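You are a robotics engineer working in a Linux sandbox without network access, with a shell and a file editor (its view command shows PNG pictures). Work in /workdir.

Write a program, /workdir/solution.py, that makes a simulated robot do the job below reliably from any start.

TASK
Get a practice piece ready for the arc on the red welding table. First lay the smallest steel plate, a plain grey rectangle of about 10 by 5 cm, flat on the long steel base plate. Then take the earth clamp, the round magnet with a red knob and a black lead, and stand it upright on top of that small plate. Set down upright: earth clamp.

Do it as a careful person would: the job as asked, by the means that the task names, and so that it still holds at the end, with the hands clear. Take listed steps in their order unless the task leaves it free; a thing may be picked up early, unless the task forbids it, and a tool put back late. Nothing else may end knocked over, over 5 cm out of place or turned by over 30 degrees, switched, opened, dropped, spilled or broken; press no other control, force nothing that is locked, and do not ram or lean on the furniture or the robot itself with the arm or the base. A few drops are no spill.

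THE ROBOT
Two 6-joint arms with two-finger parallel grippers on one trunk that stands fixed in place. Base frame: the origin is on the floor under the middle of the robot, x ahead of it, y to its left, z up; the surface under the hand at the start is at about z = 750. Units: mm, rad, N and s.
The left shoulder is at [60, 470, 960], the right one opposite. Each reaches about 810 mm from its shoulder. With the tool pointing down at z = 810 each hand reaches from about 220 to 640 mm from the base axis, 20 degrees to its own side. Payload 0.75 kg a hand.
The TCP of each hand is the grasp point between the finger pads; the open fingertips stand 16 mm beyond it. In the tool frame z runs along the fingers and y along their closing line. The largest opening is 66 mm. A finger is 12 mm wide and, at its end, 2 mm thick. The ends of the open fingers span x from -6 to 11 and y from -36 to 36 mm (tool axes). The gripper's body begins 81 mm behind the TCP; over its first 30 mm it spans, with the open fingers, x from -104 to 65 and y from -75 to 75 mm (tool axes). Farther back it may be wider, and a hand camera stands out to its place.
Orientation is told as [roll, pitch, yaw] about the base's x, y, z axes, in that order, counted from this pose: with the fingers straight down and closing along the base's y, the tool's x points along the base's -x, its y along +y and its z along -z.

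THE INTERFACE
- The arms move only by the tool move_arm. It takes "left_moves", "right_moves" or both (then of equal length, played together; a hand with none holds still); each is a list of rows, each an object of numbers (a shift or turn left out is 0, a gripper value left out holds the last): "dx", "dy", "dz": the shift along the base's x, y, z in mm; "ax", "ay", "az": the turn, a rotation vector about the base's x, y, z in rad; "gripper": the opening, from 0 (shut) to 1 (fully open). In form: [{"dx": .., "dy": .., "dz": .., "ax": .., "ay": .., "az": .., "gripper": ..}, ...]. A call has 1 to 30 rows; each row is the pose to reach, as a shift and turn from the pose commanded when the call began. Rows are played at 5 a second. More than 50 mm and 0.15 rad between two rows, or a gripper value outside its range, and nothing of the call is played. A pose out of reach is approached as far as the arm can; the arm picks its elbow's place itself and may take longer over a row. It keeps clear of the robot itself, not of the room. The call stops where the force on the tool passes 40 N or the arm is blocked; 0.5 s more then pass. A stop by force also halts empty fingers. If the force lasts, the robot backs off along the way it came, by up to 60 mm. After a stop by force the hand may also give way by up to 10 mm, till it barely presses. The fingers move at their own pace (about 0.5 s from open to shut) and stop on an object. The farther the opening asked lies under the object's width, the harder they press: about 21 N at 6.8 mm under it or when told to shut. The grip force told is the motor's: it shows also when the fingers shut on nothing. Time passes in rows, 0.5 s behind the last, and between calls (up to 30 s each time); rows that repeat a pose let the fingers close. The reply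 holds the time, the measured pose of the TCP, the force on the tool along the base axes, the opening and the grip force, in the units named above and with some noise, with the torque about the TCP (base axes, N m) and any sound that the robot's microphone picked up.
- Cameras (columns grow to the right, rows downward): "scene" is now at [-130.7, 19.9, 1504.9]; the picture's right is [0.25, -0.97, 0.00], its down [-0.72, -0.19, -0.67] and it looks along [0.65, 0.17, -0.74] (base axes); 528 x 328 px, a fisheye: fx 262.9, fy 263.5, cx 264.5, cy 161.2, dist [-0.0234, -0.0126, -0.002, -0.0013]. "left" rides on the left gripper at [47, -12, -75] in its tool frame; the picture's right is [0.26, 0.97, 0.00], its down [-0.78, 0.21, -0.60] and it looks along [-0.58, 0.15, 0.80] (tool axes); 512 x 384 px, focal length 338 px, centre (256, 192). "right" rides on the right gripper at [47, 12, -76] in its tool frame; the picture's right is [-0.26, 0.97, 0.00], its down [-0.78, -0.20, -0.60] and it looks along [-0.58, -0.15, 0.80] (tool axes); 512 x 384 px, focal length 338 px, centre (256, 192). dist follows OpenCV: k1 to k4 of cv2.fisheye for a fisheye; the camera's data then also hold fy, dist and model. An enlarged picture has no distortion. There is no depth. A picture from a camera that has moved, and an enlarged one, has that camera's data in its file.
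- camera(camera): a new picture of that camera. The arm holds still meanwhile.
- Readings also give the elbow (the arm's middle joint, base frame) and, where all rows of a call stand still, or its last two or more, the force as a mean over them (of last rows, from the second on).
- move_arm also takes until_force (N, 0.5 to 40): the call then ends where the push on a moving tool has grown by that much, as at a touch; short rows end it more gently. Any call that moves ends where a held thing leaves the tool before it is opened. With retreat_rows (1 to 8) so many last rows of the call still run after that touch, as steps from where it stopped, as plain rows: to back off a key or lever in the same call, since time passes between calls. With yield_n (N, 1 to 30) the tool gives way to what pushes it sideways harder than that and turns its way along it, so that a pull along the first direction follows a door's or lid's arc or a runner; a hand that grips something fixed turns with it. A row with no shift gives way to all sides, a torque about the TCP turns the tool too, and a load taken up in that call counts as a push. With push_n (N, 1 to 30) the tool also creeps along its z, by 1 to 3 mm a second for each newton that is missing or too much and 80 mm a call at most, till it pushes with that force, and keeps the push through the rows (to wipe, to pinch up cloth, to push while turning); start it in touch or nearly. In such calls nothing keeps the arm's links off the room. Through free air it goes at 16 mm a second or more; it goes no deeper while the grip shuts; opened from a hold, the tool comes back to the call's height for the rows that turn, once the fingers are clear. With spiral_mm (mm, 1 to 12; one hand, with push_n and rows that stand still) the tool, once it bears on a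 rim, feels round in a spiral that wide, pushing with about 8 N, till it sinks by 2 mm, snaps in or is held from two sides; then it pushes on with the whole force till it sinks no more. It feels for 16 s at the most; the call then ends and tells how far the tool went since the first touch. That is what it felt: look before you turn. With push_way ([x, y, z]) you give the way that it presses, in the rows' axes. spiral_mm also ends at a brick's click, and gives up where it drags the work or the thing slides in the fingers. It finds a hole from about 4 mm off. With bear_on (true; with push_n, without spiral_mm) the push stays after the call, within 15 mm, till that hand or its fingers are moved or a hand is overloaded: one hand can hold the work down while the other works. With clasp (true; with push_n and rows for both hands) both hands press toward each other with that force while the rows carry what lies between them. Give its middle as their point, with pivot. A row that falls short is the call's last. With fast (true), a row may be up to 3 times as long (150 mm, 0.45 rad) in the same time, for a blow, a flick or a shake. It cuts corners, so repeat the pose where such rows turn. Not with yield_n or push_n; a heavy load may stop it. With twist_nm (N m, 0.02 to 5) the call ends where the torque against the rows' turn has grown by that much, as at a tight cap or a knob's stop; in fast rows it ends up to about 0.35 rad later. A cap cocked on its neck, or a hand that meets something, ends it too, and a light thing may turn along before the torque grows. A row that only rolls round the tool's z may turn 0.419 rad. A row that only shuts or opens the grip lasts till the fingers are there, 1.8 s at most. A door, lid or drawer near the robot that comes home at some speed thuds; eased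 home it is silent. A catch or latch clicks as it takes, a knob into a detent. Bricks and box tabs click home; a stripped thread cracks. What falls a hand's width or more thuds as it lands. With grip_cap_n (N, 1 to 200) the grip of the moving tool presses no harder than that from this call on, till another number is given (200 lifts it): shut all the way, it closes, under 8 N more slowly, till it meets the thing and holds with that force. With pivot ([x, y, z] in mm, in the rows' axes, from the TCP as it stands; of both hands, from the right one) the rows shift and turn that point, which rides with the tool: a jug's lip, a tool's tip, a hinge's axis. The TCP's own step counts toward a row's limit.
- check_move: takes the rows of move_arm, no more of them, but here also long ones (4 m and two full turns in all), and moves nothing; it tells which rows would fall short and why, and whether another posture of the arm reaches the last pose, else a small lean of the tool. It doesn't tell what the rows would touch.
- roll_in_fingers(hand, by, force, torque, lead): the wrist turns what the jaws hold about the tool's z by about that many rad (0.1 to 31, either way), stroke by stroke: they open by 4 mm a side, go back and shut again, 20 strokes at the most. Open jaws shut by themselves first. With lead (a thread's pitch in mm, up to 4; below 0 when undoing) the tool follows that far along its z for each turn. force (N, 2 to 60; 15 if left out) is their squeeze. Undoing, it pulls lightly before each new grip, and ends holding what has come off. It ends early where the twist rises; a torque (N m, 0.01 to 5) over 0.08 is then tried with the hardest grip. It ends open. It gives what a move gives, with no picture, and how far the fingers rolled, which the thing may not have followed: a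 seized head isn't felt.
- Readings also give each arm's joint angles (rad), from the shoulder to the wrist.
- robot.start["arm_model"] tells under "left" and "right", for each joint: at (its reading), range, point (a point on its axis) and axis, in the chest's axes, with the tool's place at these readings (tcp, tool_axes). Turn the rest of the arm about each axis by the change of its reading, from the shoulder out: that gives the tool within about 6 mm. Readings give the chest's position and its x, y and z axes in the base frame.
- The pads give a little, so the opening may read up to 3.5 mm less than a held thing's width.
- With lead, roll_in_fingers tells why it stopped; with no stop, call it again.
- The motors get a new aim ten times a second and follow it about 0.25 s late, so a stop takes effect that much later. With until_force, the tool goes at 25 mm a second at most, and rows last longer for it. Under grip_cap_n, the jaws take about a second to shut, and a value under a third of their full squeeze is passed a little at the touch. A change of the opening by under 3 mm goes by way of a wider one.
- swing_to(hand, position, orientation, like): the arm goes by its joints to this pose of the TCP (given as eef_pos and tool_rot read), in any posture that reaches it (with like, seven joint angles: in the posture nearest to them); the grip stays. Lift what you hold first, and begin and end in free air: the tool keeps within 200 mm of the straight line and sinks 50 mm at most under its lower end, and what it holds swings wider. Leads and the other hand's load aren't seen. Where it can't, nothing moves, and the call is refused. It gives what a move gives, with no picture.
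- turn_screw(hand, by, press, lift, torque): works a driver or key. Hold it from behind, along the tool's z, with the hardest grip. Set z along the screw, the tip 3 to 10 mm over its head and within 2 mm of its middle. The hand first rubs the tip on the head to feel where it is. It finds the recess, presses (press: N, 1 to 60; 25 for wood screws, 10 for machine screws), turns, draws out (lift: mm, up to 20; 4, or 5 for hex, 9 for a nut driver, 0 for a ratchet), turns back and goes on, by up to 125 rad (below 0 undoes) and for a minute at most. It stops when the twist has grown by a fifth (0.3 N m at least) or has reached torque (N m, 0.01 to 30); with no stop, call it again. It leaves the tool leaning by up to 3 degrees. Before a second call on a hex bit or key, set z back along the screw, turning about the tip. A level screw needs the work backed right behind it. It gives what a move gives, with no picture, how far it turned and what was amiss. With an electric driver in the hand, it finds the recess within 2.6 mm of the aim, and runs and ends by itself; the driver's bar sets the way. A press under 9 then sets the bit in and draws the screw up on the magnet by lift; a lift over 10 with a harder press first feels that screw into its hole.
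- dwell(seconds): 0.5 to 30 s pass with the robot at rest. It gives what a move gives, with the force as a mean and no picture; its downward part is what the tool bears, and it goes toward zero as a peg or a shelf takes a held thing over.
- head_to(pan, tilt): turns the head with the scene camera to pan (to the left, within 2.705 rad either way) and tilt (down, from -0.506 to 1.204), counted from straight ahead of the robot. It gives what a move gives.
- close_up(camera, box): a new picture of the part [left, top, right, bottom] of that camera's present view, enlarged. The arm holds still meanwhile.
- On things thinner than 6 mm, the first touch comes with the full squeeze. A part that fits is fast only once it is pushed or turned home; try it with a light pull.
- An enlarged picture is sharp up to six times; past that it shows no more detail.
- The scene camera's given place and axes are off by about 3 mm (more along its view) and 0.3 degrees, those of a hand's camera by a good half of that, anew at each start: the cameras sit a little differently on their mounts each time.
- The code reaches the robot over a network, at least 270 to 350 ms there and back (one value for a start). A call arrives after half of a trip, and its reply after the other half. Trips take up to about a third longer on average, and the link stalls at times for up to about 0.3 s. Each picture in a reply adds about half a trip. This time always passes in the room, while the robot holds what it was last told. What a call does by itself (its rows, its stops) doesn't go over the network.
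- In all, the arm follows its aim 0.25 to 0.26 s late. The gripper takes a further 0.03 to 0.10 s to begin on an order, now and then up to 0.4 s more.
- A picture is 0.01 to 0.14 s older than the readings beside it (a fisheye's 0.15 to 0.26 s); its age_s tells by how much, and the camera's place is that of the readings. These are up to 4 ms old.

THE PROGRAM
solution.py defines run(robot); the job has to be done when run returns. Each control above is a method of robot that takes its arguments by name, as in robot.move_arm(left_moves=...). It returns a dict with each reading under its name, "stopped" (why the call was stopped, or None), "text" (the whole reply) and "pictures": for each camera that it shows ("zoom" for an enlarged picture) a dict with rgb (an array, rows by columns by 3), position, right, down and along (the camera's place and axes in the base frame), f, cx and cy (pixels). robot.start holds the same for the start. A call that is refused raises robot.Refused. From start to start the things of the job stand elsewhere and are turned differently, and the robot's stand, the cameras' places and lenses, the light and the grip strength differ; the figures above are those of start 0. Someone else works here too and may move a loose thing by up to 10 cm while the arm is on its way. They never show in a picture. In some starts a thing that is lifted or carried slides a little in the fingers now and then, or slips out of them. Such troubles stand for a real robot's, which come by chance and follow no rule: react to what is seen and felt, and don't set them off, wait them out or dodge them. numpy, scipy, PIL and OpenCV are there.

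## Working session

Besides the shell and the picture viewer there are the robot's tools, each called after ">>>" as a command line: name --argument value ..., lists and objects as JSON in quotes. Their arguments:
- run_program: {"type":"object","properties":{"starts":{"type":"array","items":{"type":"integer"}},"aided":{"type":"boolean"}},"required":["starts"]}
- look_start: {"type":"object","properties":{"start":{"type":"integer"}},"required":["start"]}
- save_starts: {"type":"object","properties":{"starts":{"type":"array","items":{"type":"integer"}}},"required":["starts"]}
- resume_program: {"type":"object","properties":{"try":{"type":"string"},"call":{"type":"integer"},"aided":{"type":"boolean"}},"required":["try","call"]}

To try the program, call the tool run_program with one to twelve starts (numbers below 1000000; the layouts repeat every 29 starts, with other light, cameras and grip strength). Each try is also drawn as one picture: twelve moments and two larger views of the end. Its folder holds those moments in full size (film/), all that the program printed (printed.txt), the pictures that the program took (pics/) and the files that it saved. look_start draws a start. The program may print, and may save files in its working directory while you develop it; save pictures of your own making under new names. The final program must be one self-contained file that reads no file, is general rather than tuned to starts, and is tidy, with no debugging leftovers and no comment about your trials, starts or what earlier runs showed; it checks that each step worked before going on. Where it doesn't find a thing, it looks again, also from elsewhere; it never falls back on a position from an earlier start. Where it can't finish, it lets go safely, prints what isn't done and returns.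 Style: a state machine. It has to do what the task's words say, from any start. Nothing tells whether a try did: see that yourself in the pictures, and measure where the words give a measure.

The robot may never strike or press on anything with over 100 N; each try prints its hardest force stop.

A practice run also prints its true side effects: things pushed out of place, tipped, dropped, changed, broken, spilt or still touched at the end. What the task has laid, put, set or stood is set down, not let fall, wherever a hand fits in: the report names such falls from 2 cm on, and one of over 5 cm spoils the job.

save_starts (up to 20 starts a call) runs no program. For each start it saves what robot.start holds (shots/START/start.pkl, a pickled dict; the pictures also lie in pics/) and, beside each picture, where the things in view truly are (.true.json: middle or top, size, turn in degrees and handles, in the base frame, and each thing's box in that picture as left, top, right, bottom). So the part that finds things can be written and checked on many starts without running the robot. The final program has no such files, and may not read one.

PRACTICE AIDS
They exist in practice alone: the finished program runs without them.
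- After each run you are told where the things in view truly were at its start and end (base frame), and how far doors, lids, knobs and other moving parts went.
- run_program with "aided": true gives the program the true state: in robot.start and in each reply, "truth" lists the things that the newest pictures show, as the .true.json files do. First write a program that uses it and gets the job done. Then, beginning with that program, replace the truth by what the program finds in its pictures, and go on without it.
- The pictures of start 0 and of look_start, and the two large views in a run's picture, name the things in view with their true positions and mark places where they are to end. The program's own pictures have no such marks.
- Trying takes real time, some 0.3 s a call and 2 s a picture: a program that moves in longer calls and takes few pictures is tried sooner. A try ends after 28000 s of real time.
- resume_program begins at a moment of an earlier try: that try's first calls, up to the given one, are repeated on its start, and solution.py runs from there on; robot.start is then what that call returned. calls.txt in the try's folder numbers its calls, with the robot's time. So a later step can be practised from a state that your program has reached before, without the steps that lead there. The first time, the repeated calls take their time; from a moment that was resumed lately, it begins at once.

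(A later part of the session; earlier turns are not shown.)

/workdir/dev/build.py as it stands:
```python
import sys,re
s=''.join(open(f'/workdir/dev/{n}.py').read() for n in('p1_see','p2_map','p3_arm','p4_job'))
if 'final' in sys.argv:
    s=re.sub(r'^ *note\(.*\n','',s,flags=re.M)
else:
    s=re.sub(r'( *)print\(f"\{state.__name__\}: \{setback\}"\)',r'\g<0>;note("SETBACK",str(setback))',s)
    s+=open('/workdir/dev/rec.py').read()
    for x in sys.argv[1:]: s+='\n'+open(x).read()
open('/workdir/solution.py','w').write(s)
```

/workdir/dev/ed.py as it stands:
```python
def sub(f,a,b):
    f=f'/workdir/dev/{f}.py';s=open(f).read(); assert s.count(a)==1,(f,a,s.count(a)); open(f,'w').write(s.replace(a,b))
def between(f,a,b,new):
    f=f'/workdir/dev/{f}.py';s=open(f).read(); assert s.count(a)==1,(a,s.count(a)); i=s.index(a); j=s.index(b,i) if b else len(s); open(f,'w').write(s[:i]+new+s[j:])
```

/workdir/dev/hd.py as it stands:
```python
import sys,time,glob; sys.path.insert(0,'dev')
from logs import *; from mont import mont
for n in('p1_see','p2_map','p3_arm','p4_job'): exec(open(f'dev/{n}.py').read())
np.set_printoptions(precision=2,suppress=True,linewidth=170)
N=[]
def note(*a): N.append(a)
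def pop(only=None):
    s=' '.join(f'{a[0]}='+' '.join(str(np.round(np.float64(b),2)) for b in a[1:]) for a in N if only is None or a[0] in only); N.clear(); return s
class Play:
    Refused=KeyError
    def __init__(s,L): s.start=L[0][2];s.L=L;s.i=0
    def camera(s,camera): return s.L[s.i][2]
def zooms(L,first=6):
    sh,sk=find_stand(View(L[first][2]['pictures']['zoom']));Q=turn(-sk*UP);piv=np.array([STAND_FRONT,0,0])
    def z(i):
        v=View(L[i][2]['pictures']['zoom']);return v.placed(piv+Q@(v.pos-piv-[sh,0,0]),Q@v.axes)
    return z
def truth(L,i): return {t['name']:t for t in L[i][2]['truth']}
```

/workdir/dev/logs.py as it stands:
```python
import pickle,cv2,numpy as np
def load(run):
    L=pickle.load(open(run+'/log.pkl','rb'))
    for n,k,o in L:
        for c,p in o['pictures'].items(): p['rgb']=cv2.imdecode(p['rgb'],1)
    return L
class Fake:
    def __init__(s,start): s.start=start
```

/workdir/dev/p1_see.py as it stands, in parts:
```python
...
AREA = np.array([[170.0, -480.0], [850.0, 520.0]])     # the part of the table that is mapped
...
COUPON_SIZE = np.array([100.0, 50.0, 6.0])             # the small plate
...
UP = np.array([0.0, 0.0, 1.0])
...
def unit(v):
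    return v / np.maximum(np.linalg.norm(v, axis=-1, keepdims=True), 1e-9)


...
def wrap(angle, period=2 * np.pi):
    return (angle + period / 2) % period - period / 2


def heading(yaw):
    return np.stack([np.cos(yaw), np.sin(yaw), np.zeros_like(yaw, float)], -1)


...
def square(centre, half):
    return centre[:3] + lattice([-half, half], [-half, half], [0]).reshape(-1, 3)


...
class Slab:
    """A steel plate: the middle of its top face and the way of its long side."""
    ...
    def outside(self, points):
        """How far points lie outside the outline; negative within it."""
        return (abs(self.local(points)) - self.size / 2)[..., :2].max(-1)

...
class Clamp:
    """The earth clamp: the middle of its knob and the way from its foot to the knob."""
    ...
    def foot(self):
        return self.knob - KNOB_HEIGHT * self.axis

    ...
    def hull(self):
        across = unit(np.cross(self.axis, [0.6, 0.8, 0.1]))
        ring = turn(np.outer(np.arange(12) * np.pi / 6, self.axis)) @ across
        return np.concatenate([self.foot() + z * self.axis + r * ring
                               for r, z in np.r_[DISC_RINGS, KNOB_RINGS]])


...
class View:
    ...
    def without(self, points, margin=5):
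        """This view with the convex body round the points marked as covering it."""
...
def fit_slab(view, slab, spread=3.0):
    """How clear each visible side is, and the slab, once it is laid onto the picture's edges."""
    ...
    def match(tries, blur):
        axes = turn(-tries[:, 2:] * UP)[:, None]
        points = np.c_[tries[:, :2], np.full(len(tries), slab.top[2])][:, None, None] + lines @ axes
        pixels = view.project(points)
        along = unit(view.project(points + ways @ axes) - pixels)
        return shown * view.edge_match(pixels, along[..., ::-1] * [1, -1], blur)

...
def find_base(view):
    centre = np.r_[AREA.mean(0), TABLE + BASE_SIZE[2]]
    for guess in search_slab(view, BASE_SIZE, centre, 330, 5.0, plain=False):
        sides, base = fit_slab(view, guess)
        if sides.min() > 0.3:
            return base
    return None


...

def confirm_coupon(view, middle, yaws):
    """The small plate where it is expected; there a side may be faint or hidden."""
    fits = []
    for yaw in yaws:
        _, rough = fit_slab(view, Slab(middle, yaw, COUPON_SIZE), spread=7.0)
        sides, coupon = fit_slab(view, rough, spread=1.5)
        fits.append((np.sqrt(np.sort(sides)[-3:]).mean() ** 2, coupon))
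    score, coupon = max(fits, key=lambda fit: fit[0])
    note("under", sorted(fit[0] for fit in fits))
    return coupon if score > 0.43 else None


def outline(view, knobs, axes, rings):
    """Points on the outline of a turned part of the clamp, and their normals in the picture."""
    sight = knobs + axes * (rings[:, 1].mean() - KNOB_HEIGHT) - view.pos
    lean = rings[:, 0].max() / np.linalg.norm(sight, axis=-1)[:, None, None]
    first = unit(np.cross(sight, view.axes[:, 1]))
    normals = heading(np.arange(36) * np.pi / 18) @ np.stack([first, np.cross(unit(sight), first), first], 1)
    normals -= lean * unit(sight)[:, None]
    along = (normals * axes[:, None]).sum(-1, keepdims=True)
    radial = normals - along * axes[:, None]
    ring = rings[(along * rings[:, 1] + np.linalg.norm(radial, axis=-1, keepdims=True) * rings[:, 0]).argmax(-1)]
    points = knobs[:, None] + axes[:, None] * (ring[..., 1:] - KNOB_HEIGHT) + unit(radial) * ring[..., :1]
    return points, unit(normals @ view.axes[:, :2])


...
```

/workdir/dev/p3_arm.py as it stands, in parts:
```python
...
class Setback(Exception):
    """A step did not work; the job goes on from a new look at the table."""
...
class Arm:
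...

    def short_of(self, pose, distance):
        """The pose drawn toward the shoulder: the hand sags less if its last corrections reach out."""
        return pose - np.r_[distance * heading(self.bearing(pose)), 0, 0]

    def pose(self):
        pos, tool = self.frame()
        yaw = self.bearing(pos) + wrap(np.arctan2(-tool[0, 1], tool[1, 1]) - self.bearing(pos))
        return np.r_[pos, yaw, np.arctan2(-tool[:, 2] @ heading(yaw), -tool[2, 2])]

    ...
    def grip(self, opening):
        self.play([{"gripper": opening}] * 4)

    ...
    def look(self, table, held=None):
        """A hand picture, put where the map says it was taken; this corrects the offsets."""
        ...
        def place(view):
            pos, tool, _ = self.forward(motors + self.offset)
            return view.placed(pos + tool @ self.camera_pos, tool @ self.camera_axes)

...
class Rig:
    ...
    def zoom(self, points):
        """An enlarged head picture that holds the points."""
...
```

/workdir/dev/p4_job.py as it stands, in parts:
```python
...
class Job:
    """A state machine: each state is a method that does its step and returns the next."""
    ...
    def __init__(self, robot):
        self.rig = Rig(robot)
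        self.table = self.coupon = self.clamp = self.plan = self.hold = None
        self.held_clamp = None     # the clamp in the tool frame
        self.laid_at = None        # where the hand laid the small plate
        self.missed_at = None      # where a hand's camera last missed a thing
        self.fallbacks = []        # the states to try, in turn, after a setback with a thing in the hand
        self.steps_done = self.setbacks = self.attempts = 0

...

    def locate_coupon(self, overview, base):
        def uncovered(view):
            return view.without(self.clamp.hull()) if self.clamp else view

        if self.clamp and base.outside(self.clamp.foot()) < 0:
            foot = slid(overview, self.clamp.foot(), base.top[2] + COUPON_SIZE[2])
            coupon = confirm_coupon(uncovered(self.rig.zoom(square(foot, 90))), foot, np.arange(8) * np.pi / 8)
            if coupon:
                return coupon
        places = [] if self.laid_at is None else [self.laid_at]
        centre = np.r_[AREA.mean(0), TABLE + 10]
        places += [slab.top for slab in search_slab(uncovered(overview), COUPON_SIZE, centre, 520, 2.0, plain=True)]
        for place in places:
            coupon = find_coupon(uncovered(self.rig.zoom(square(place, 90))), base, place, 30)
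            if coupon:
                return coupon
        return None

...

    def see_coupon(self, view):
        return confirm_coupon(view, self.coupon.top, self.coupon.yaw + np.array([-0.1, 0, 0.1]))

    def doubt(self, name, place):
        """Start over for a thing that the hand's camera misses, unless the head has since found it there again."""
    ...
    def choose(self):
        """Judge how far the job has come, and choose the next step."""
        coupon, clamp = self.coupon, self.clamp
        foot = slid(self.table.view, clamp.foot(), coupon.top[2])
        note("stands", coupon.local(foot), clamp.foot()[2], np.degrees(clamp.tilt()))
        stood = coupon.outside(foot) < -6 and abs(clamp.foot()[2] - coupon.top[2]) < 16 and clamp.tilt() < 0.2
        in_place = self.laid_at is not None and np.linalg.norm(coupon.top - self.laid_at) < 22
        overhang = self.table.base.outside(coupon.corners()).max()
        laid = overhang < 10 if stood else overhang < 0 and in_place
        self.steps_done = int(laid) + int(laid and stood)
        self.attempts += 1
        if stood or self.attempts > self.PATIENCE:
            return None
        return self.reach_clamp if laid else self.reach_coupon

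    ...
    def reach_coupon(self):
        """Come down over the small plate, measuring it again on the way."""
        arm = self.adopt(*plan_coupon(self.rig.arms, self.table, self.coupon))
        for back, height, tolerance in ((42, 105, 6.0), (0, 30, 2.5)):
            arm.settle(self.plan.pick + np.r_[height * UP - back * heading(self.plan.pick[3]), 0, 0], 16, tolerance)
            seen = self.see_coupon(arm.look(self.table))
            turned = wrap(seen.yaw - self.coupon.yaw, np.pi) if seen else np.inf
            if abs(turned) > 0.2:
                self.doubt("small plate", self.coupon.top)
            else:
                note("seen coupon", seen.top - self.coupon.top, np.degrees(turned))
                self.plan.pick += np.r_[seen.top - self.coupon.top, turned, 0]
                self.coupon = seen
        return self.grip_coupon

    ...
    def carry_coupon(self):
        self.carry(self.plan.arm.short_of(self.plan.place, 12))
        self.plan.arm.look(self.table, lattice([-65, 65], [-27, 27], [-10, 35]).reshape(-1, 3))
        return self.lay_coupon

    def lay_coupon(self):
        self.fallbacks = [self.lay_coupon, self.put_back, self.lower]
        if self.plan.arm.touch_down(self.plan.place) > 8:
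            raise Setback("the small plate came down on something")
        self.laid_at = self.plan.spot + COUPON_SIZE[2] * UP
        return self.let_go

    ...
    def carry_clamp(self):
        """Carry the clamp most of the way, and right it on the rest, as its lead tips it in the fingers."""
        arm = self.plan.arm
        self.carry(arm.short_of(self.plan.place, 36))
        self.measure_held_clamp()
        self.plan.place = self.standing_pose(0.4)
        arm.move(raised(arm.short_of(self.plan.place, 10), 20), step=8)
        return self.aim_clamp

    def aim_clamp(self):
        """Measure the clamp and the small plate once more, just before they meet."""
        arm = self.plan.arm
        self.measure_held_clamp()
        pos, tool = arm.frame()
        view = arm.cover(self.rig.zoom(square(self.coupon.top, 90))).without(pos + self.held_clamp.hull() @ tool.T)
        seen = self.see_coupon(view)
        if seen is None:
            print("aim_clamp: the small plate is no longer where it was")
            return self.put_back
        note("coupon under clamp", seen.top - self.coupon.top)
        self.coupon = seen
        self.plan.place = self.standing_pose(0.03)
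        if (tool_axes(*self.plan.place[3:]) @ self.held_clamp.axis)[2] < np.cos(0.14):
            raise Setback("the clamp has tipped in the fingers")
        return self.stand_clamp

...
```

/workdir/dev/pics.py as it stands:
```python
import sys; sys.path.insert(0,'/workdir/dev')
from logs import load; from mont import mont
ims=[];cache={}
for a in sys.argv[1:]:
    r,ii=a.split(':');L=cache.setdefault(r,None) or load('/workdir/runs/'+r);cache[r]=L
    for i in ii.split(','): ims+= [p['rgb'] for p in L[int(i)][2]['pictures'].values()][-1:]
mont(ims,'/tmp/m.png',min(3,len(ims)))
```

View /tmp/m.png

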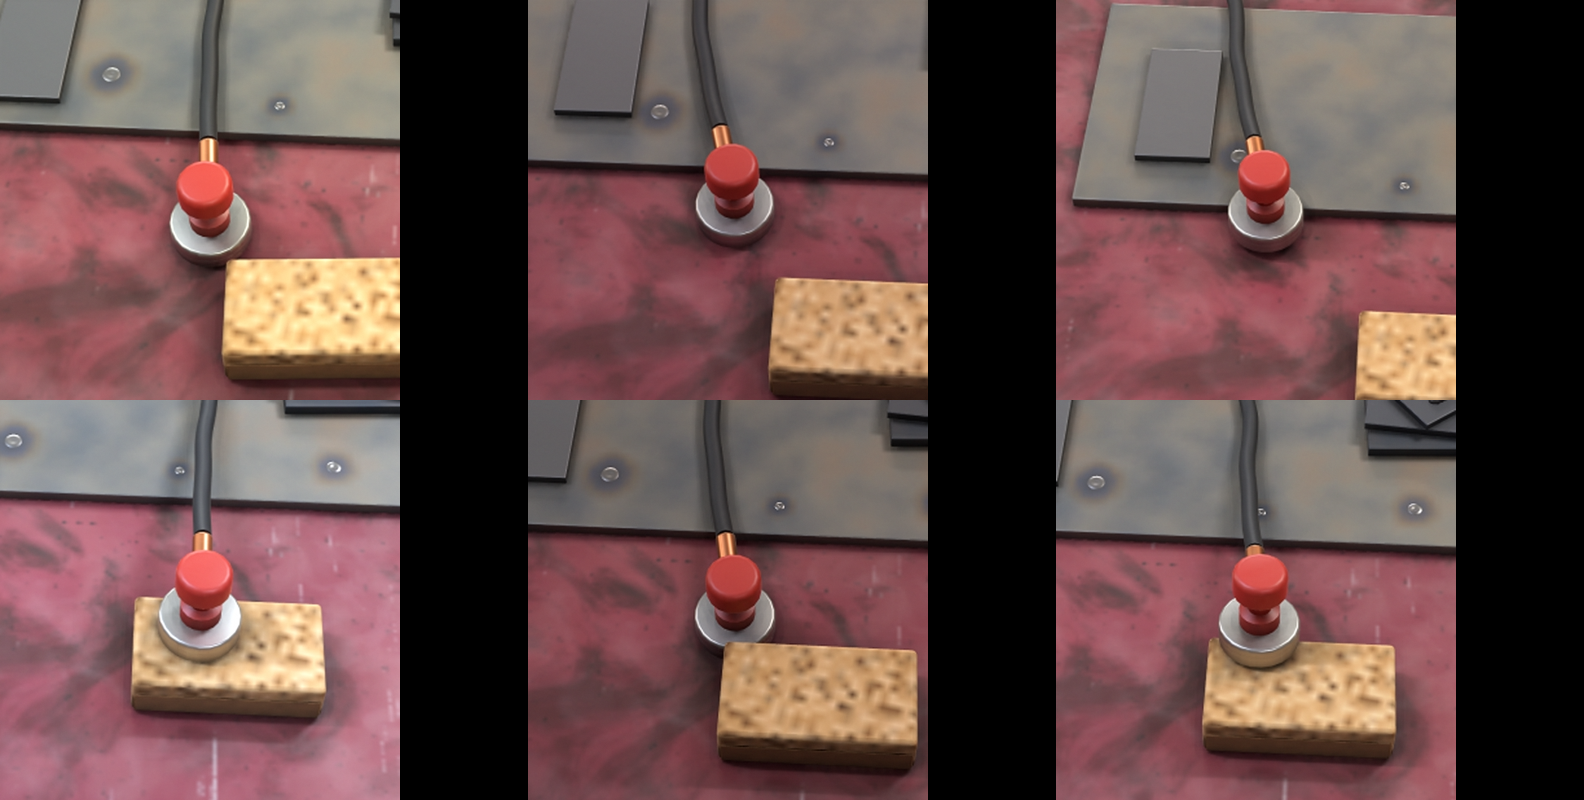

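```bash
cd /workdir; cat > dev/inj_drop2.py <<'P'
_carry=Job.carry
def _c(self,goal):
    if self.hold.width<40 and not hasattr(self,'_dropped'):
        self._dropped=1;arm=self.plan.arm
        k=int(abs(self.rig.robot.start['left_eef_pos'][0])*10)%4
        off=np.array([(-30,-65),(-35,-32),(-48,-5),(-20,-18)][k])
        g=self.plan.place+np.r_[off,0,0,0];_carry(self,g)
        print('test: let go at',off,np.round(arm.pose(),2));arm.grip(1.0);raise Setback('test drop')
    _carry(self,goal)
Job.carry=_c
Job.PATIENCE=4
P
python3 dev/build.py dev/inj_drop2.py
```

```text
(no output)
```

>>> run_program --starts '[1017,1018,1019,1020,1021,1022]'

```text
start 1017: the program ran to its end; ended at 226 s after 138 calls; force stops 0; side effects: none; picture: runs/012_start1017/film.png
truly, at the start (base frame, mm): steel coupon middle [257.0, 139.0, 753.0], turned 96.0 degrees; steel base plate middle [517.0, 9.0, 754.0], turned -90.0 degrees; magnetic earth clamp middle [309.0, 9.0, 808.0], turned -90.0 degrees; gas nozzle middle [473.0, 321.0, 762.0], turned -40.0 degrees; sanding block middle [301.0, 0.0, 765.0], turned -90.0 degrees; torch trigger middle [646.0, 351.0, 766.0], slid to -0.0 (shut 0.0, open 5.0); thin test plate middle [552.0, -98.0, 769.0], turned -95.0 degrees; welding torch middle [626.0, 340.0, 765.0], turned -40.0 degrees; thick test plate middle [548.0, -103.0, 762.0], turned -87.0 degrees; welded test plate middle [568.0, -105.0, 774.0], turned -52.0 degrees
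truly, at the end (base frame, mm): steel coupon middle [504.0, 189.0, 761.0], turned 180.0 degrees; steel base plate middle [517.0, 9.0, 754.0], turned -90.0 degrees; magnetic earth clamp middle [485.0, 142.0, 790.0], turned -70.0 degrees; gas nozzle middle [473.0, 321.0, 762.0], turned -40.0 degrees; torch trigger middle [646.0, 351.0, 766.0], slid to -0.0 (shut 0.0, open 5.0); welding torch middle [626.0, 340.0, 765.0], turned -40.0 degrees; tacked steel tee middle [700.0, -450.0, 778.0], turned -90.0 degrees
truly, parts that move: torch trigger slides from 0 (shut) to 5 (open) mm: -0 at the start, -0 to -0 on the way, -0 at the end
carry_coupon: the left arm stopped in row 7 (left hand): the held thing left the tool; the commanded pose is now the measured one
lay_coupon: the left arm stopped in row 2 (left hand): the held thing left the tool; the commanded pose is now the measured one
test: let go at [-35 -32] [ 4.7556e+02  1.5856e+02  8.4678e+02  3.8000e-01 -1.0000e-02]
carry_clamp: test drop
Not done, or not seen to be done: stand the earth clamp on the small plate

start 1018: the program ran to its end; ended at 192 s after 112 calls; force stops 0; side effects: none; picture: runs/012_start1018/film.png
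truly, at the start (base frame, mm): steel coupon middle [276.0, 158.0, 753.0], turned 112.0 degrees; steel base plate middle [567.0, -41.0, 754.0], turned -90.0 degrees; magnetic earth clamp middle [359.0, -41.0, 808.0], turned -90.0 degrees; sanding block middle [351.0, -50.0, 765.0], turned -90.0 degrees; gas nozzle middle [523.0, 271.0, 762.0], turned -40.0 degrees; thin test plate middle [602.0, -148.0, 769.0], turned -95.0 degrees; thick test plate middle [598.0, -153.0, 762.0], turned -87.0 degrees; welded test plate middle [618.0, -155.0, 774.0], turned -52.0 degrees
truly, at the end (base frame, mm): steel coupon middle [556.0, 137.0, 761.0], turned -179.0 degrees; steel base plate middle [567.0, -41.0, 754.0], turned -90.0 degrees; magnetic earth clamp middle [540.0, 116.0, 793.0], turned -72.0 degrees; gas nozzle middle [523.0, 271.0, 762.0], turned -40.0 degrees
truly, parts that move: torch trigger slides from 0 (shut) to 5 (open) mm: -0 at the start, -0 to -0 on the way, -0 at the end
test: let go at [-20 -18] [ 5.2996e+02  1.2002e+02  8.3582e+02 -2.2000e-01 -3.0000e-01]
carry_clamp: test drop
aim_clamp: the small plate is no longer where it was
Done.

start 1019: the program ran to its end; ended at 187 s after 116 calls; force stops 0; side effects: none; picture: runs/012_start1019/film.png
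truly, at the start (base frame, mm): steel coupon middle [399.0, 148.0, 753.0], turned 178.0 degrees; steel base plate middle [567.0, -41.0, 754.0], turned -90.0 degrees; magnetic earth clamp middle [359.0, -41.0, 808.0], turned -90.0 degrees; sanding block middle [351.0, -50.0, 765.0], turned -90.0 degrees; gas nozzle middle [523.0, 271.0, 762.0], turned -40.0 degrees; thin test plate middle [602.0, -148.0, 769.0], turned -95.0 degrees; thick test plate middle [598.0, -153.0, 762.0], turned -87.0 degrees; welded test plate middle [618.0, -155.0, 774.0], turned -52.0 degrees; torch trigger middle [696.0, 301.0, 766.0], slid to -0.0 (shut 0.0, open 5.0); welding torch middle [676.0, 290.0, 765.0], turned -40.0 degrees
truly, at the end (base frame, mm): steel coupon middle [554.0, 139.0, 761.0], turned -180.0 degrees; steel base plate middle [567.0, -41.0, 754.0], turned -90.0 degrees; magnetic earth clamp middle [543.0, 122.0, 793.0], turned -72.0 degrees; gas nozzle middle [523.0, 271.0, 762.0], turned -40.0 degrees
truly, parts that move: torch trigger slides from 0 (shut) to 5 (open) mm: -0 at the start, -0 to -0 on the way, -0 at the end
test: let go at [-20 -18] [ 5.3532e+02  1.2144e+02  8.3733e+02 -2.2000e-01 -3.0000e-01]
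carry_clamp: test drop
Done.

start 1020: the program ran to its end; ended at 118 s after 70 calls; force stops 0; side effects: none; picture: runs/012_start1020/film.png
truly, at the start (base frame, mm): steel coupon middle [292.0, 289.0, 753.0], turned -68.0 degrees; steel base plate middle [467.0, 59.0, 754.0], turned -90.0 degrees; magnetic earth clamp middle [259.0, 59.0, 808.0], turned -90.0 degrees; gas nozzle middle [423.0, 371.0, 762.0], turned -40.0 degrees; sanding block middle [251.0, 50.0, 765.0], turned -90.0 degrees; thin test plate middle [502.0, -48.0, 769.0], turned -95.0 degrees; thick test plate middle [498.0, -53.0, 762.0], turned -87.0 degrees; welded test plate middle [518.0, -55.0, 774.0], turned -52.0 degrees; torch trigger middle [596.0, 401.0, 766.0], slid to -0.0 (shut 0.0, open 5.0); welding torch middle [576.0, 390.0, 765.0], turned -40.0 degrees
truly, at the end (base frame, mm): steel coupon middle [459.0, 138.0, 761.0], turned 0.0 degrees; steel base plate middle [467.0, 59.0, 754.0], turned -90.0 degrees; magnetic earth clamp middle [416.0, 128.0, 793.0], turned -67.0 degrees; gas nozzle middle [423.0, 371.0, 762.0], turned -40.0 degrees; welding torch middle [576.0, 390.0, 765.0], turned -40.0 degrees; tacked steel tee middle [650.0, -400.0, 778.0], turned -90.0 degrees
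truly, parts that move: torch trigger slides from 0 (shut) to 5 (open) mm: -0 at the start, -0 to -0 on the way, -0 at the end
test: let go at [-48  -5] [ 4.0973e+02  1.3486e+02  8.3606e+02  3.8000e-01 -0.0000e+00]
carry_clamp: test drop
Done.

start 1021: the program ran to its end; ended at 186 s after 102 calls; force stops 0; side effects: none; picture: runs/012_start1021/film.png
truly, at the start (base frame, mm): steel coupon middle [334.0, 241.0, 753.0], turned 58.0 degrees; steel base plate middle [517.0, 9.0, 754.0], turned -90.0 degrees; magnetic earth clamp middle [309.0, 9.0, 808.0], turned -90.0 degrees; sanding block middle [301.0, 0.0, 765.0], turned -90.0 degrees; gas nozzle middle [473.0, 321.0, 762.0], turned -40.0 degrees; thin test plate middle [552.0, -98.0, 769.0], turned -95.0 degrees; thick test plate middle [548.0, -103.0, 762.0], turned -87.0 degrees; torch trigger middle [646.0, 351.0, 766.0], slid to -0.0 (shut 0.0, open 5.0); welded test plate middle [568.0, -105.0, 774.0], turned -52.0 degrees; welding torch middle [626.0, 340.0, 765.0], turned -40.0 degrees
truly, at the end (base frame, mm): steel coupon middle [507.0, 184.0, 761.0], turned 1.0 degrees; steel base plate middle [517.0, 9.0, 754.0], turned -90.0 degrees; magnetic earth clamp middle [486.0, 147.0, 791.0], turned -70.0 degrees; welded test plate middle [568.0, -105.0, 774.0], turned -52.0 degrees; thin test plate middle [552.0, -98.0, 769.0], turned -95.0 degrees; thick test plate middle [548.0, -103.0, 762.0], turned -87.0 degrees; gas nozzle middle [473.0, 321.0, 762.0], turned -40.0 degrees; sanding block middle [301.0, 0.0, 765.0], turned -90.0 degrees; tacked steel tee middle [700.0, -450.0, 778.0], turned -90.0 degrees; torch trigger middle [646.0, 351.0, 766.0], slid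 to -0.0 (shut 0.0, open 5.0); welding torch middle [626.0, 340.0, 765.0], turned -40.0 degrees
truly, parts that move: torch trigger slides from 0 (shut) to 5 (open) mm: -0 at the start, -0 to -0 on the way, -0 at the end
test: let go at [-35 -32] [4.7244e+02 1.5359e+02 8.3973e+02 3.7000e-01 0.0000e+00]
carry_clamp: test drop
search: the small plate is not seen
Not done, or not seen to be done: stand the earth clamp on the small plate

start 1022: the program ran to its end; ended at 121 s after 73 calls; force stops 0; side effects: none; picture: runs/012_start1022/film.png
truly, at the start (base frame, mm): steel coupon middle [293.0, 121.0, 753.0], turned -178.0 degrees; steel base plate middle [467.0, 9.0, 754.0], turned -90.0 degrees; magnetic earth clamp middle [259.0, 9.0, 808.0], turned -90.0 degrees; gas nozzle middle [423.0, 321.0, 762.0], turned -40.0 degrees; sanding block middle [251.0, 0.0, 765.0], turned -90.0 degrees; thin test plate middle [502.0, -98.0, 769.0], turned -95.0 degrees; thick test plate middle [498.0, -103.0, 762.0], turned -87.0 degrees; welded test plate middle [518.0, -105.0, 774.0], turned -52.0 degrees; torch trigger middle [596.0, 351.0, 766.0], slid to -0.0 (shut 0.0, open 5.0); welding torch middle [576.0, 340.0, 765.0], turned -40.0 degrees
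truly, at the end (base frame, mm): steel coupon middle [453.0, 187.0, 761.0], turned -180.0 degrees; steel base plate middle [467.0, 9.0, 754.0], turned -90.0 degrees; magnetic earth clamp middle [405.0, 182.0, 792.0], turned -79.0 degrees; gas nozzle middle [423.0, 321.0, 762.0], turned -40.0 degrees; welding torch middle [576.0, 340.0, 765.0], turned -40.0 degrees; tacked steel tee middle [650.0, -450.0, 778.0], turned -90.0 degrees
truly, parts that move: torch trigger slides from 0 (shut) to 5 (open) mm: -0 at the start, -0 to -0 on the way, -0 at the end
test: let go at [-48  -5] [ 4.0422e+02  1.8008e+02  8.3914e+02  3.8000e-01 -0.0000e+00]
carry_clamp: test drop
Done.
```

```bash
cd /workdir; A=""; for d in runs/012_*; do n=$(awk '/test drop/{f=1} f&&/close_up/{c++; if(c==2){print substr($1,2); exit}}' $d/trace.txt); A="$A ${d#runs/}:$n"; echo $d; awk '/test drop/{f=1} f' $d/trace.txt | grep "found\|stands\|under\|SETB\|touch\|state.*carry" | sed 's/found slab([^)]*)//; s/  */ /g' | cut -c1-110 | head -14; done; python3 dev/pics.py $A
```

```text
runs/012_start1017
 SETBACK test drop
 under [0.27 0.27 0.33 0.33 0.33 0.36 0.36 0.41]
 slab([507.56 195.6 764. ] -0.1) clamp([472.21 140.78 811.63] [-0.01 -0.12 0.99])
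 stands [-33.78 -48.83 0. ] 765. 7.18
runs/012_start1018
 SETBACK test drop
 under [0.18 0.32 0.32 0.32 0.5 0.5 0.52 0.52]
 slab([550.58 137.08 764. ] 180.5) clamp([534.87 113.25 801.03] [ 0.11 -0.11 0.99])
 stands [29.15 19.79 0. ] 754.59 8.81
 state carry_clamp
 under [0.16 0.16 0.16]
 touch -0.35 2.
 under [0.18 0.3 0.3 0.3 0.43 0.51 0.53 0.53]
 slab([516.81 101.5 764. ] 181.1) clamp([536.25 110.09 802.7 ] [ 0.11 -0.11 0.99])
 stands [ -7.7 -12.52 0. ] 756.27 8.98
runs/012_start1019
 SETBACK test drop
 under [0.19 0.26 0.26 0.26 0.27 0.31 0.36 0.51]
 slab([555.34 138.89 764. ] 179.7) clamp([537.83 118.08 808.91] [ 0.1 -0.08 0.99])
 stands [23.66 17.37 0. ] 762.3 7.4
runs/012_start1020
 SETBACK test drop
 under [0.32 0.32 0.32 0.32 0.32 0.49 0.49 0.5 ]
 slab([419.15 139.67 764. ] 0.1) clamp([405.83 126.01 807.54] [-0.01 0.02 1. ])
 stands [-15.56 -15.08 0. ] 760.55 1.13
runs/012_start1021
 SETBACK test drop
 under [0.24 0.25 0.25 0.25 0.29 0.35 0.37 0.37]
 None clamp([481.98 141.08 803.9 ] [ 0.12 -0.17 0.98])
 SETBACK the small plate is not seen
runs/012_start1022
 SETBACK test drop
 under [0.28 0.29 0.33 0.45 0.51 0.54 0.56 0.56]
 slab([418.63 185.07 764. ] 180.7) clamp([394.1 178.75 805.05] [-0.03 -0. 1. ])
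 stands [27.21 7.3 0. ] 758.08 1.99
```

View /tmp/m.png

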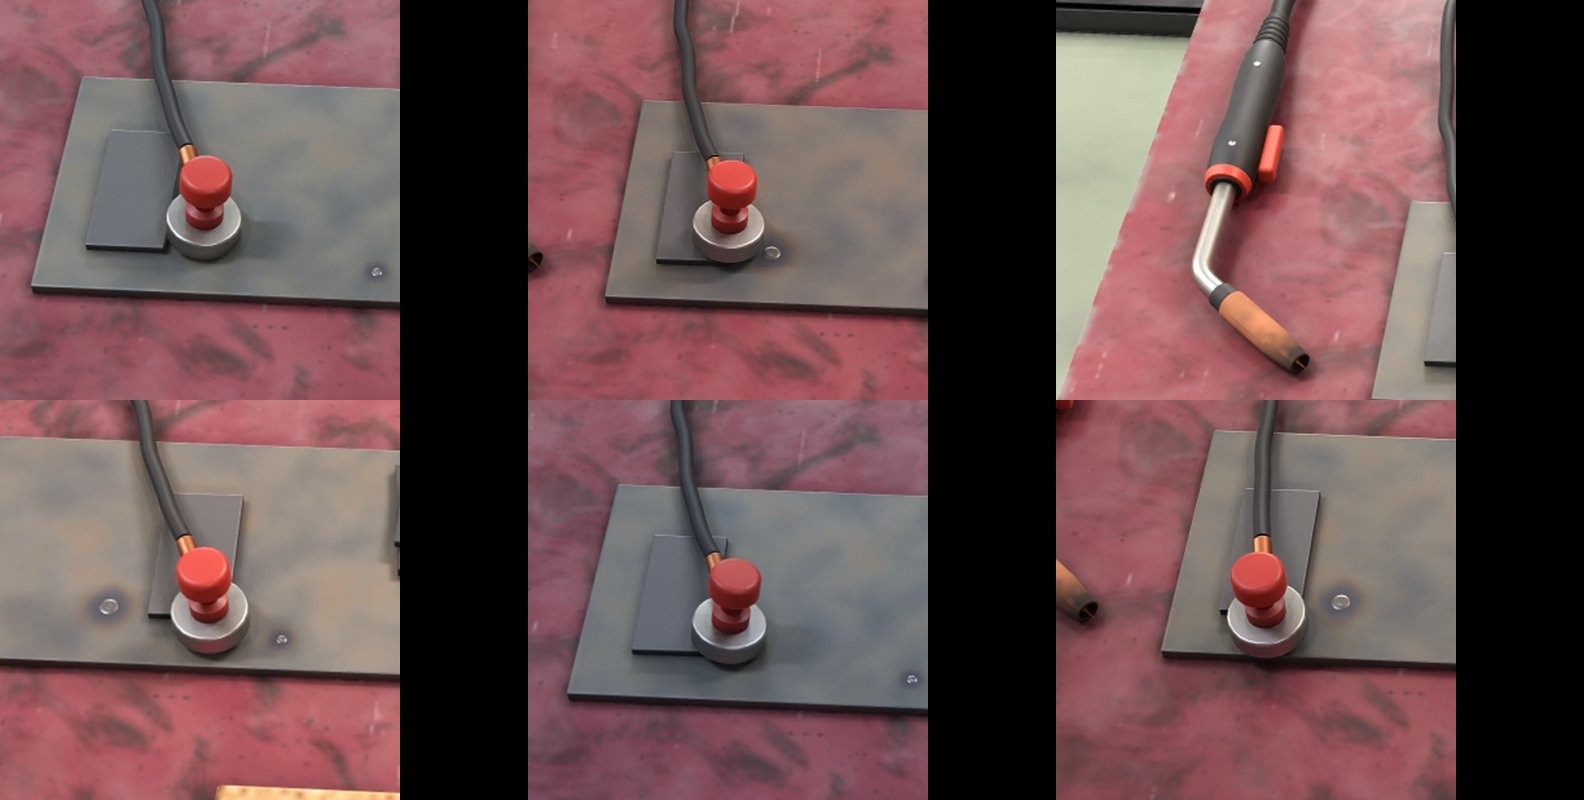

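```bash
cd /workdir; python3 - <<'P'
exec(open('/workdir/dev/ed.py').read())
between('p1_see','def confirm_coupon','def outline','''def confirm_coupon(view, guess, spreads=(1.5, 7.0)):
    """The small plate where it is expected; there a side may be faint or hidden."""
    fits = []
    for spread, turned in zip(np.repeat(spreads, 3), [0, -0.015, 0.015] * len(spreads)):
        _, rough = fit_slab(view, Slab(guess.top, guess.yaw + turned * spread, COUPON_SIZE), spread)
        sides, coupon = fit_slab(view, rough, 1.5)
        fits.append((np.sqrt(np.sort(sides)[-3:]).mean() ** 2, sides.sum(), coupon))
    score, _, coupon = max(fits, key=lambda fit: fit[0] + 0.1 * fit[1])
    note("under", sorted(fit[0] for fit in fits))
    return coupon if score > 0.43 else None


''')
between('p4_job','    def locate_coupon','        centre = np.r_[AREA','''    def locate_coupon(self, overview, base):
        def uncovered(view):
            return view.without(self.clamp.hull()) if self.clamp else view

        if self.laid and self.clamp and self.laid.outside(self.clamp.foot()) < 60:
            coupon = confirm_coupon(uncovered(self.rig.zoom(square(self.laid.top, 90))), self.laid)
            if coupon:
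                return coupon
        places = [self.laid.top] if self.laid else []
''')
sub('p4_job','''        self.laid_at = None        # where the hand laid the small plate''','''        self.laid = None           # the small plate as it was laid on the base plate''')
sub('p4_job','''    def see_coupon(self, view):
        return confirm_coupon(view, self.coupon.top, self.coupon.yaw + np.array([-0.1, 0, 0.1]))

''','')
sub('p4_job','self.see_coupon(arm.look(self.table))','confirm_coupon(arm.look(self.table), self.coupon)')
sub('p4_job','self.see_coupon(view)','confirm_coupon(view, self.coupon)')
sub('p4_job','''        self.coupon = seen
        self.plan.place''','''        self.coupon = self.laid = seen
        self.plan.place''')
sub('p4_job','self.laid_at is not None and np.linalg.norm(coupon.top - self.laid_at) < 22','self.laid is not None and np.linalg.norm(coupon.top - self.laid.top) < 22')
sub('p4_job','''        self.attempts += 1
''','''        self.laid = coupon if laid else None
        self.attempts += 1
''')
sub('p4_job','self.laid_at = self.plan.spot + COUPON_SIZE[2] * UP','self.laid = Slab(self.plan.spot + COUPON_SIZE[2] * UP, self.plan.place[3], COUPON_SIZE)')
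sub('p4_job','coupon.outside(foot) < -6','coupon.outside(foot) < -4')
sub('p3_arm','''    def short_of(self, pose, distance):
        """The pose drawn toward the shoulder: the hand sags less if its last corrections reach out."""
        return pose - np.r_[distance * heading(self.bearing(pose)), 0, 0]
''','''    def short_of(self, pose, distance, yaw):
        """The pose drawn in along a line of that yaw: the hand sags less if its last corrections reach out."""
        bearing = self.bearing(pose)
        return pose - np.r_[distance * heading(bearing + wrap(yaw - bearing, np.pi)), 0, 0]
''')
sub('p4_job','short_of(self.plan.place, 12)','short_of(self.plan.place, 14, self.plan.place[3])')
sub('p4_job','short_of(self.plan.place, 36)','short_of(self.plan.place, 32, self.coupon.yaw)')
sub('p4_job','short_of(self.plan.place, 10)','short_of(self.plan.place, 10, self.coupon.yaw)')
P
cat > dev/t_under.py <<'P'
exec(open('/workdir/dev/hd.py').read())
import re
for d in sorted(glob.glob('runs/012*')+glob.glob('runs/009*')):
    T=[l.strip() for l in open(d+'/trace.txt')];L=load(d);z=zooms(L);prev=None
    F=[]
    for i,l in enumerate(T):
        m=re.match(r'#(\d+) close_up',l)
        if m: last=int(m[1])
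        if l.startswith('under') and T[i-1].startswith('sides'): zi=last
        if l.startswith('state survey'): zi=None
        if l.startswith('found'):
            g=[np.array(a.split(),float) for a in re.findall(r'\[(.*?)\]',l)];y=re.findall(r'\] ([-\d.]+)\)',l)
            cl=Clamp(g[-2],unit(g[-1]))
            if zi and prev:
                N.clear();c=confirm_coupon(z(zi).without(cl.hull()),prev)
                print(d[5:],c and (np.round(c.top-prev.top,1)[:2],round(np.degrees(c.yaw-prev.yaw))),pop(['under']));break
            if len(y)>1 and g[1][2]>760: prev=Slab(g[1],np.radians(float(y[1])),COUPON_SIZE)
P
python3 dev/t_under.py
```

```text
009_start102 (array([ 3.9, 12.6]), 13) under=[0.6 0.6 0.6 0.6 0.6 0.6]
009_start213 (array([ 1. , -0.7]), 0) under=[0.71 0.71 0.71 0.71 0.71 0.71]
009_start22 (array([-0.1,  0.2]), 0) under=[0.7 0.7 0.7 0.7 0.7 0.7]
009_start23 (array([-0.2,  0.3]), 0) under=[0.71 0.71 0.71 0.71 0.71 0.71]
009_start24 (array([ 1.6, -1. ]), 0) under=[0.71 0.71 0.71 0.71 0.71 0.71]
009_start25 (array([-0. ,  0.1]), 0) under=[0.72 0.72 0.72 0.72 0.72 0.72]
009_start26 (array([ 0.4, -0.4]), 0) under=[0.7 0.7 0.7 0.7 0.7 0.7]
009_start27 (array([ 2.1, -3.6]), 0) under=[0.72 0.72 0.72 0.72 0.72 0.72]
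009_start28 (array([ 0.5, -0.1]), 0) under=[0.71 0.71 0.71 0.71 0.71 0.71]
009_start324 (array([0.4, 0.1]), 0) under=[0.77 0.77 0.77 0.77 0.77 0.77]
009_start435 (array([ 0.7, -0.2]), 0) under=[0.7 0.7 0.7 0.7 0.7 0.7]
009_start546 (array([ 1.6, -0.7]), 0) under=[0.7 0.7 0.7 0.7 0.7 0.7]
012_start1017 (array([ 0. , -0.2]), 0) under=[0.55 0.55 0.55 0.55 0.55 0.56]
012_start1018 (array([-0., -1.]), 0) under=[0.52 0.52 0.52 0.52 0.52 0.52]
012_start1019 (array([-0.2, -0.6]), 0) under=[0.45 0.51 0.51 0.51 0.51 0.51]
012_start1020 (array([-1. ,  0.1]), 1) under=[0.66 0.66 0.66 0.66 0.66 0.67]
012_start1021 (array([-0.4, -2.2]), 1) under=[0.53 0.53 0.53 0.53 0.53 0.53]
012_start1022 (array([-0.9, -0. ]), 0) under=[0.46 0.46 0.46 0.46 0.46 0.46]
```

```bash
cd /workdir; sed -i 's/return coupon if score > 0.43 else None/return coupon if score > 0.4 else None/' dev/p1_see.py; sed -i 's/off=np.array(\[.*\]\[k\])/off=np.array([(-30,-70),(-35,-50),(-45,-90),(-35,-36)][k])/; s/PATIENCE=4/PATIENCE=6/' dev/inj_drop2.py; python3 dev/build.py dev/inj_drop2.py
```

```text
(no output)
```

>>> run_program --starts '[1018,1020,1021,1022]'

```text
start 1018: the program ran to its end; ended at 214 s after 133 calls; force stops 0; side effects: none; picture: runs/013_start1018/film.png
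truly, at the start (base frame, mm): steel coupon middle [276.0, 158.0, 753.0], turned 112.0 degrees; steel base plate middle [567.0, -41.0, 754.0], turned -90.0 degrees; magnetic earth clamp middle [359.0, -41.0, 808.0], turned -90.0 degrees; sanding block middle [351.0, -50.0, 765.0], turned -90.0 degrees; gas nozzle middle [523.0, 271.0, 762.0], turned -40.0 degrees; thin test plate middle [602.0, -148.0, 769.0], turned -95.0 degrees; thick test plate middle [598.0, -153.0, 762.0], turned -87.0 degrees; welded test plate middle [618.0, -155.0, 774.0], turned -52.0 degrees
truly, at the end (base frame, mm): steel coupon middle [559.0, 223.0, 753.0], turned 176.0 degrees; steel base plate middle [567.0, -41.0, 754.0], turned -90.0 degrees; magnetic earth clamp middle [522.0, 184.0, 787.0], turned -76.0 degrees; gas nozzle middle [522.0, 275.0, 763.0], turned -41.0 degrees
truly, parts that move: torch trigger slides from 0 (shut) to 5 (open) mm: -0 at the start, -0 to -0 on the way, -0 at the end
test: let go at [-35 -36] [ 5.1391e+02  1.0288e+02  8.3457e+02 -2.2000e-01 -2.9000e-01]
carry_clamp: test drop
survey: the base plate is not seen
survey: the base plate is not seen
survey: the base plate is not seen
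survey: the base plate is not seen
survey: the base plate is not seen
Not done, or not seen to be done: stand the earth clamp on the small plate

start 1020: the program ran to its end; ended at 202 s after 116 calls; force stops 6, the hardest at 42 N; side effects: none; picture: runs/013_start1020/film.png
truly, at the start (base frame, mm): steel coupon middle [292.0, 289.0, 753.0], turned -68.0 degrees; steel base plate middle [467.0, 59.0, 754.0], turned -90.0 degrees; magnetic earth clamp middle [259.0, 59.0, 808.0], turned -90.0 degrees; gas nozzle middle [423.0, 371.0, 762.0], turned -40.0 degrees; sanding block middle [251.0, 50.0, 765.0], turned -90.0 degrees; thin test plate middle [502.0, -48.0, 769.0], turned -95.0 degrees; thick test plate middle [498.0, -53.0, 762.0], turned -87.0 degrees; welded test plate middle [518.0, -55.0, 774.0], turned -52.0 degrees; torch trigger middle [596.0, 401.0, 766.0], slid to -0.0 (shut 0.0, open 5.0); welding torch middle [576.0, 390.0, 765.0], turned -40.0 degrees
truly, at the end (base frame, mm): steel coupon middle [447.0, 152.0, 761.0], turned -2.0 degrees; steel base plate middle [457.0, 69.0, 754.0], turned -92.0 degrees; magnetic earth clamp middle [408.0, 61.0, 787.0], turned -62.0 degrees; thin test plate middle [489.0, -39.0, 769.0], turned -97.0 degrees; thick test plate middle [485.0, -44.0, 762.0], turned -89.0 degrees; welded test plate middle [505.0, -47.0, 774.0], turned -54.0 degrees; sanding block middle [251.0, 49.0, 765.0], turned -90.0 degrees; gas nozzle middle [423.0, 371.0, 762.0], turned -40.0 degrees; tacked steel tee middle [650.0, -400.0, 778.0], turned -90.0 degrees; welding torch middle [576.0, 390.0, 765.0], turned -40.0 degrees
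truly, parts that move: torch trigger slides from 0 (shut) to 5 (open) mm: -0 at the start, -0 to -0 on the way, -0 at the end
test: let go at [-45 -90] [ 4.0638e+02  5.1680e+01  8.3568e+02  3.8000e-01 -0.0000e+00]
carry_clamp: test drop
carry_clamp: the left arm stopped in row 9 (left hand): the force on the tool passed its limit at 41 N (the readings are from after the stop); the commanded pose is now the measured one
carry_clamp: the left arm stopped in row 5 (left hand): the force on the tool passed its limit at 40 N (the readings are from after the stop); the commanded pose is now the measured one
put_back: the left arm stopped in row 6 (left hand): the force on the tool passed its limit at 40 N (the readings are from after the stop); the commanded pose is now the measured one
carry_clamp: the left arm stopped in row 9 (left hand): the force on the tool passed its limit at 42 N (the readings are from after the stop); the commanded pose is now the measured one
carry_clamp: the left arm stopped in row 6 (left hand): the force on the tool passed its limit at 40 N (the readings are from after the stop); the commanded pose is now the measured one
put_back: the left arm stopped in row 5 (left hand): the force on the tool passed its limit at 40 N (the readings are from after the stop); the commanded pose is now the measured one
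Not done, or not seen to be done: stand the earth clamp on the small plate

start 1021: the program ran to its end; ended at 271 s after 145 calls; force stops 5, the hardest at 44 N; side effects: none; picture: runs/013_start1021/film.png
truly, at the start (base frame, mm): steel coupon middle [334.0, 241.0, 753.0], turned 58.0 degrees; steel base plate middle [517.0, 9.0, 754.0], turned -90.0 degrees; magnetic earth clamp middle [309.0, 9.0, 808.0], turned -90.0 degrees; sanding block middle [301.0, 0.0, 765.0], turned -90.0 degrees; gas nozzle middle [473.0, 321.0, 762.0], turned -40.0 degrees; thin test plate middle [552.0, -98.0, 769.0], turned -95.0 degrees; thick test plate middle [548.0, -103.0, 762.0], turned -87.0 degrees; torch trigger middle [646.0, 351.0, 766.0], slid to -0.0 (shut 0.0, open 5.0); welded test plate middle [568.0, -105.0, 774.0], turned -52.0 degrees; welding torch middle [626.0, 340.0, 765.0], turned -40.0 degrees
truly, at the end (base frame, mm): steel coupon middle [488.0, 193.0, 761.0], turned 2.0 degrees; steel base plate middle [505.0, 16.0, 754.0], turned -88.0 degrees; magnetic earth clamp middle [463.0, 144.0, 787.0], turned -68.0 degrees; gas nozzle middle [473.0, 321.0, 762.0], turned -40.0 degrees; sanding block middle [301.0, 0.0, 765.0], turned -90.0 degrees; thin test plate middle [543.0, -90.0, 769.0], turned -93.0 degrees; thick test plate middle [539.0, -95.0, 762.0], turned -85.0 degrees; welded test plate middle [559.0, -97.0, 774.0], turned -50.0 degrees; torch trigger middle [646.0, 351.0, 766.0], slid to -0.0 (shut 0.0, open 5.0); welding torch middle [626.0, 340.0, 765.0], turned -40.0 degrees; tacked steel tee middle [700.0, -450.0, 778.0], turned -90.0 degrees
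truly, parts that move: torch trigger slides from 0 (shut) to 5 (open) mm: -0 at the start, -0 to -0 on the way, -0 at the end
test: let go at [-35 -50] [ 4.7124e+02  1.3737e+02  8.3710e+02  3.8000e-01 -0.0000e+00]
carry_clamp: test drop
carry_clamp: the left arm stopped in row 8 (left hand): the force on the tool passed its limit at 40 N (the readings are from after the stop); the commanded pose is now the measured one
carry_clamp: the left arm stopped in row 7 (left hand): the held thing left the tool; the commanded pose is now the measured one
carry_clamp: the left arm stopped in row 5 (left hand): the force on the tool passed its limit at 40 N (the readings are from after the stop); the commanded pose is now the measured one
carry_clamp: the left arm stopped in row 7 (left hand): the held thing left the tool; the commanded pose is now the measured one
carry_clamp: the left arm stopped in row 9 (left hand): the force on the tool passed its limit at 44 N (the readings are from after the stop); the commanded pose is now the measured one
carry_clamp: the left arm stopped in row 9 (left hand): the force on the tool passed its limit at 43 N (the readings are from after the stop); the commanded pose is now the measured one
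put_back: the left arm stopped in row 8 (left hand): the force on the tool passed its limit at 40 N (the readings are from after the stop); the commanded pose is now the measured one
Not done, or not seen to be done: stand the earth clamp on the small plate

start 1022: the program ran to its end; ended at 195 s after 112 calls; force stops 6, the hardest at 43 N; side effects: none; picture: runs/013_start1022/film.png
truly, at the start (base frame, mm): steel coupon middle [293.0, 121.0, 753.0], turned -178.0 degrees; steel base plate middle [467.0, 9.0, 754.0], turned -90.0 degrees; magnetic earth clamp middle [259.0, 9.0, 808.0], turned -90.0 degrees; gas nozzle middle [423.0, 321.0, 762.0], turned -40.0 degrees; sanding block middle [251.0, 0.0, 765.0], turned -90.0 degrees; thin test plate middle [502.0, -98.0, 769.0], turned -95.0 degrees; thick test plate middle [498.0, -103.0, 762.0], turned -87.0 degrees; welded test plate middle [518.0, -105.0, 774.0], turned -52.0 degrees; torch trigger middle [596.0, 351.0, 766.0], slid to -0.0 (shut 0.0, open 5.0); welding torch middle [576.0, 340.0, 765.0], turned -40.0 degrees
truly, at the end (base frame, mm): steel coupon middle [443.0, 201.0, 761.0], turned -179.0 degrees; steel base plate middle [453.0, 23.0, 754.0], turned -89.0 degrees; magnetic earth clamp middle [408.0, 107.0, 786.0], turned -66.0 degrees; sanding block middle [251.0, -1.0, 765.0], turned -90.0 degrees; thin test plate middle [489.0, -84.0, 769.0], turned -94.0 degrees; thick test plate middle [485.0, -89.0, 762.0], turned -86.0 degrees; welded test plate middle [505.0, -91.0, 774.0], turned -51.0 degrees; gas nozzle middle [423.0, 321.0, 762.0], turned -40.0 degrees; torch trigger middle [596.0, 351.0, 766.0], slid to -0.0 (shut 0.0, open 5.0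); welding torch middle [576.0, 340.0, 765.0], turned -40.0 degrees; tacked steel tee middle [650.0, -450.0, 778.0], turned -90.0 degrees
truly, parts that move: torch trigger slides from 0 (shut) to 5 (open) mm: -0 at the start, -0 to -0 on the way, -0 at the end
test: let go at [-45 -90] [ 4.1359e+02  9.2520e+01  8.4050e+02  3.8000e-01 -1.0000e-02]
carry_clamp: test drop
carry_clamp: the left arm stopped in row 9 (left hand): the force on the tool passed its limit at 43 N (the readings are from after the stop); the commanded pose is now the measured one
carry_clamp: the left arm stopped in row 6 (left hand): the force on the tool passed its limit at 40 N (the readings are from after the stop); the commanded pose is now the measured one
put_back: the left arm stopped in row 7 (left hand): the force on the tool passed its limit at 40 N (the readings are from after the stop); the commanded pose is now the measured one
carry_clamp: the left arm stopped in row 9 (left hand): the force on the tool passed its limit at 40 N (the readings are from after the stop); the commanded pose is now the measured one
carry_clamp: the left arm stopped in row 9 (left hand): the force on the tool passed its limit at 40 N (the readings are from after the stop); the commanded pose is now the measured one
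put_back: the left arm stopped in row 7 (left hand): the force on the tool passed its limit at 40 N (the readings are from after the stop); the commanded pose is now the measured one
Not done, or not seen to be done: stand the earth clamp on the small plate
```

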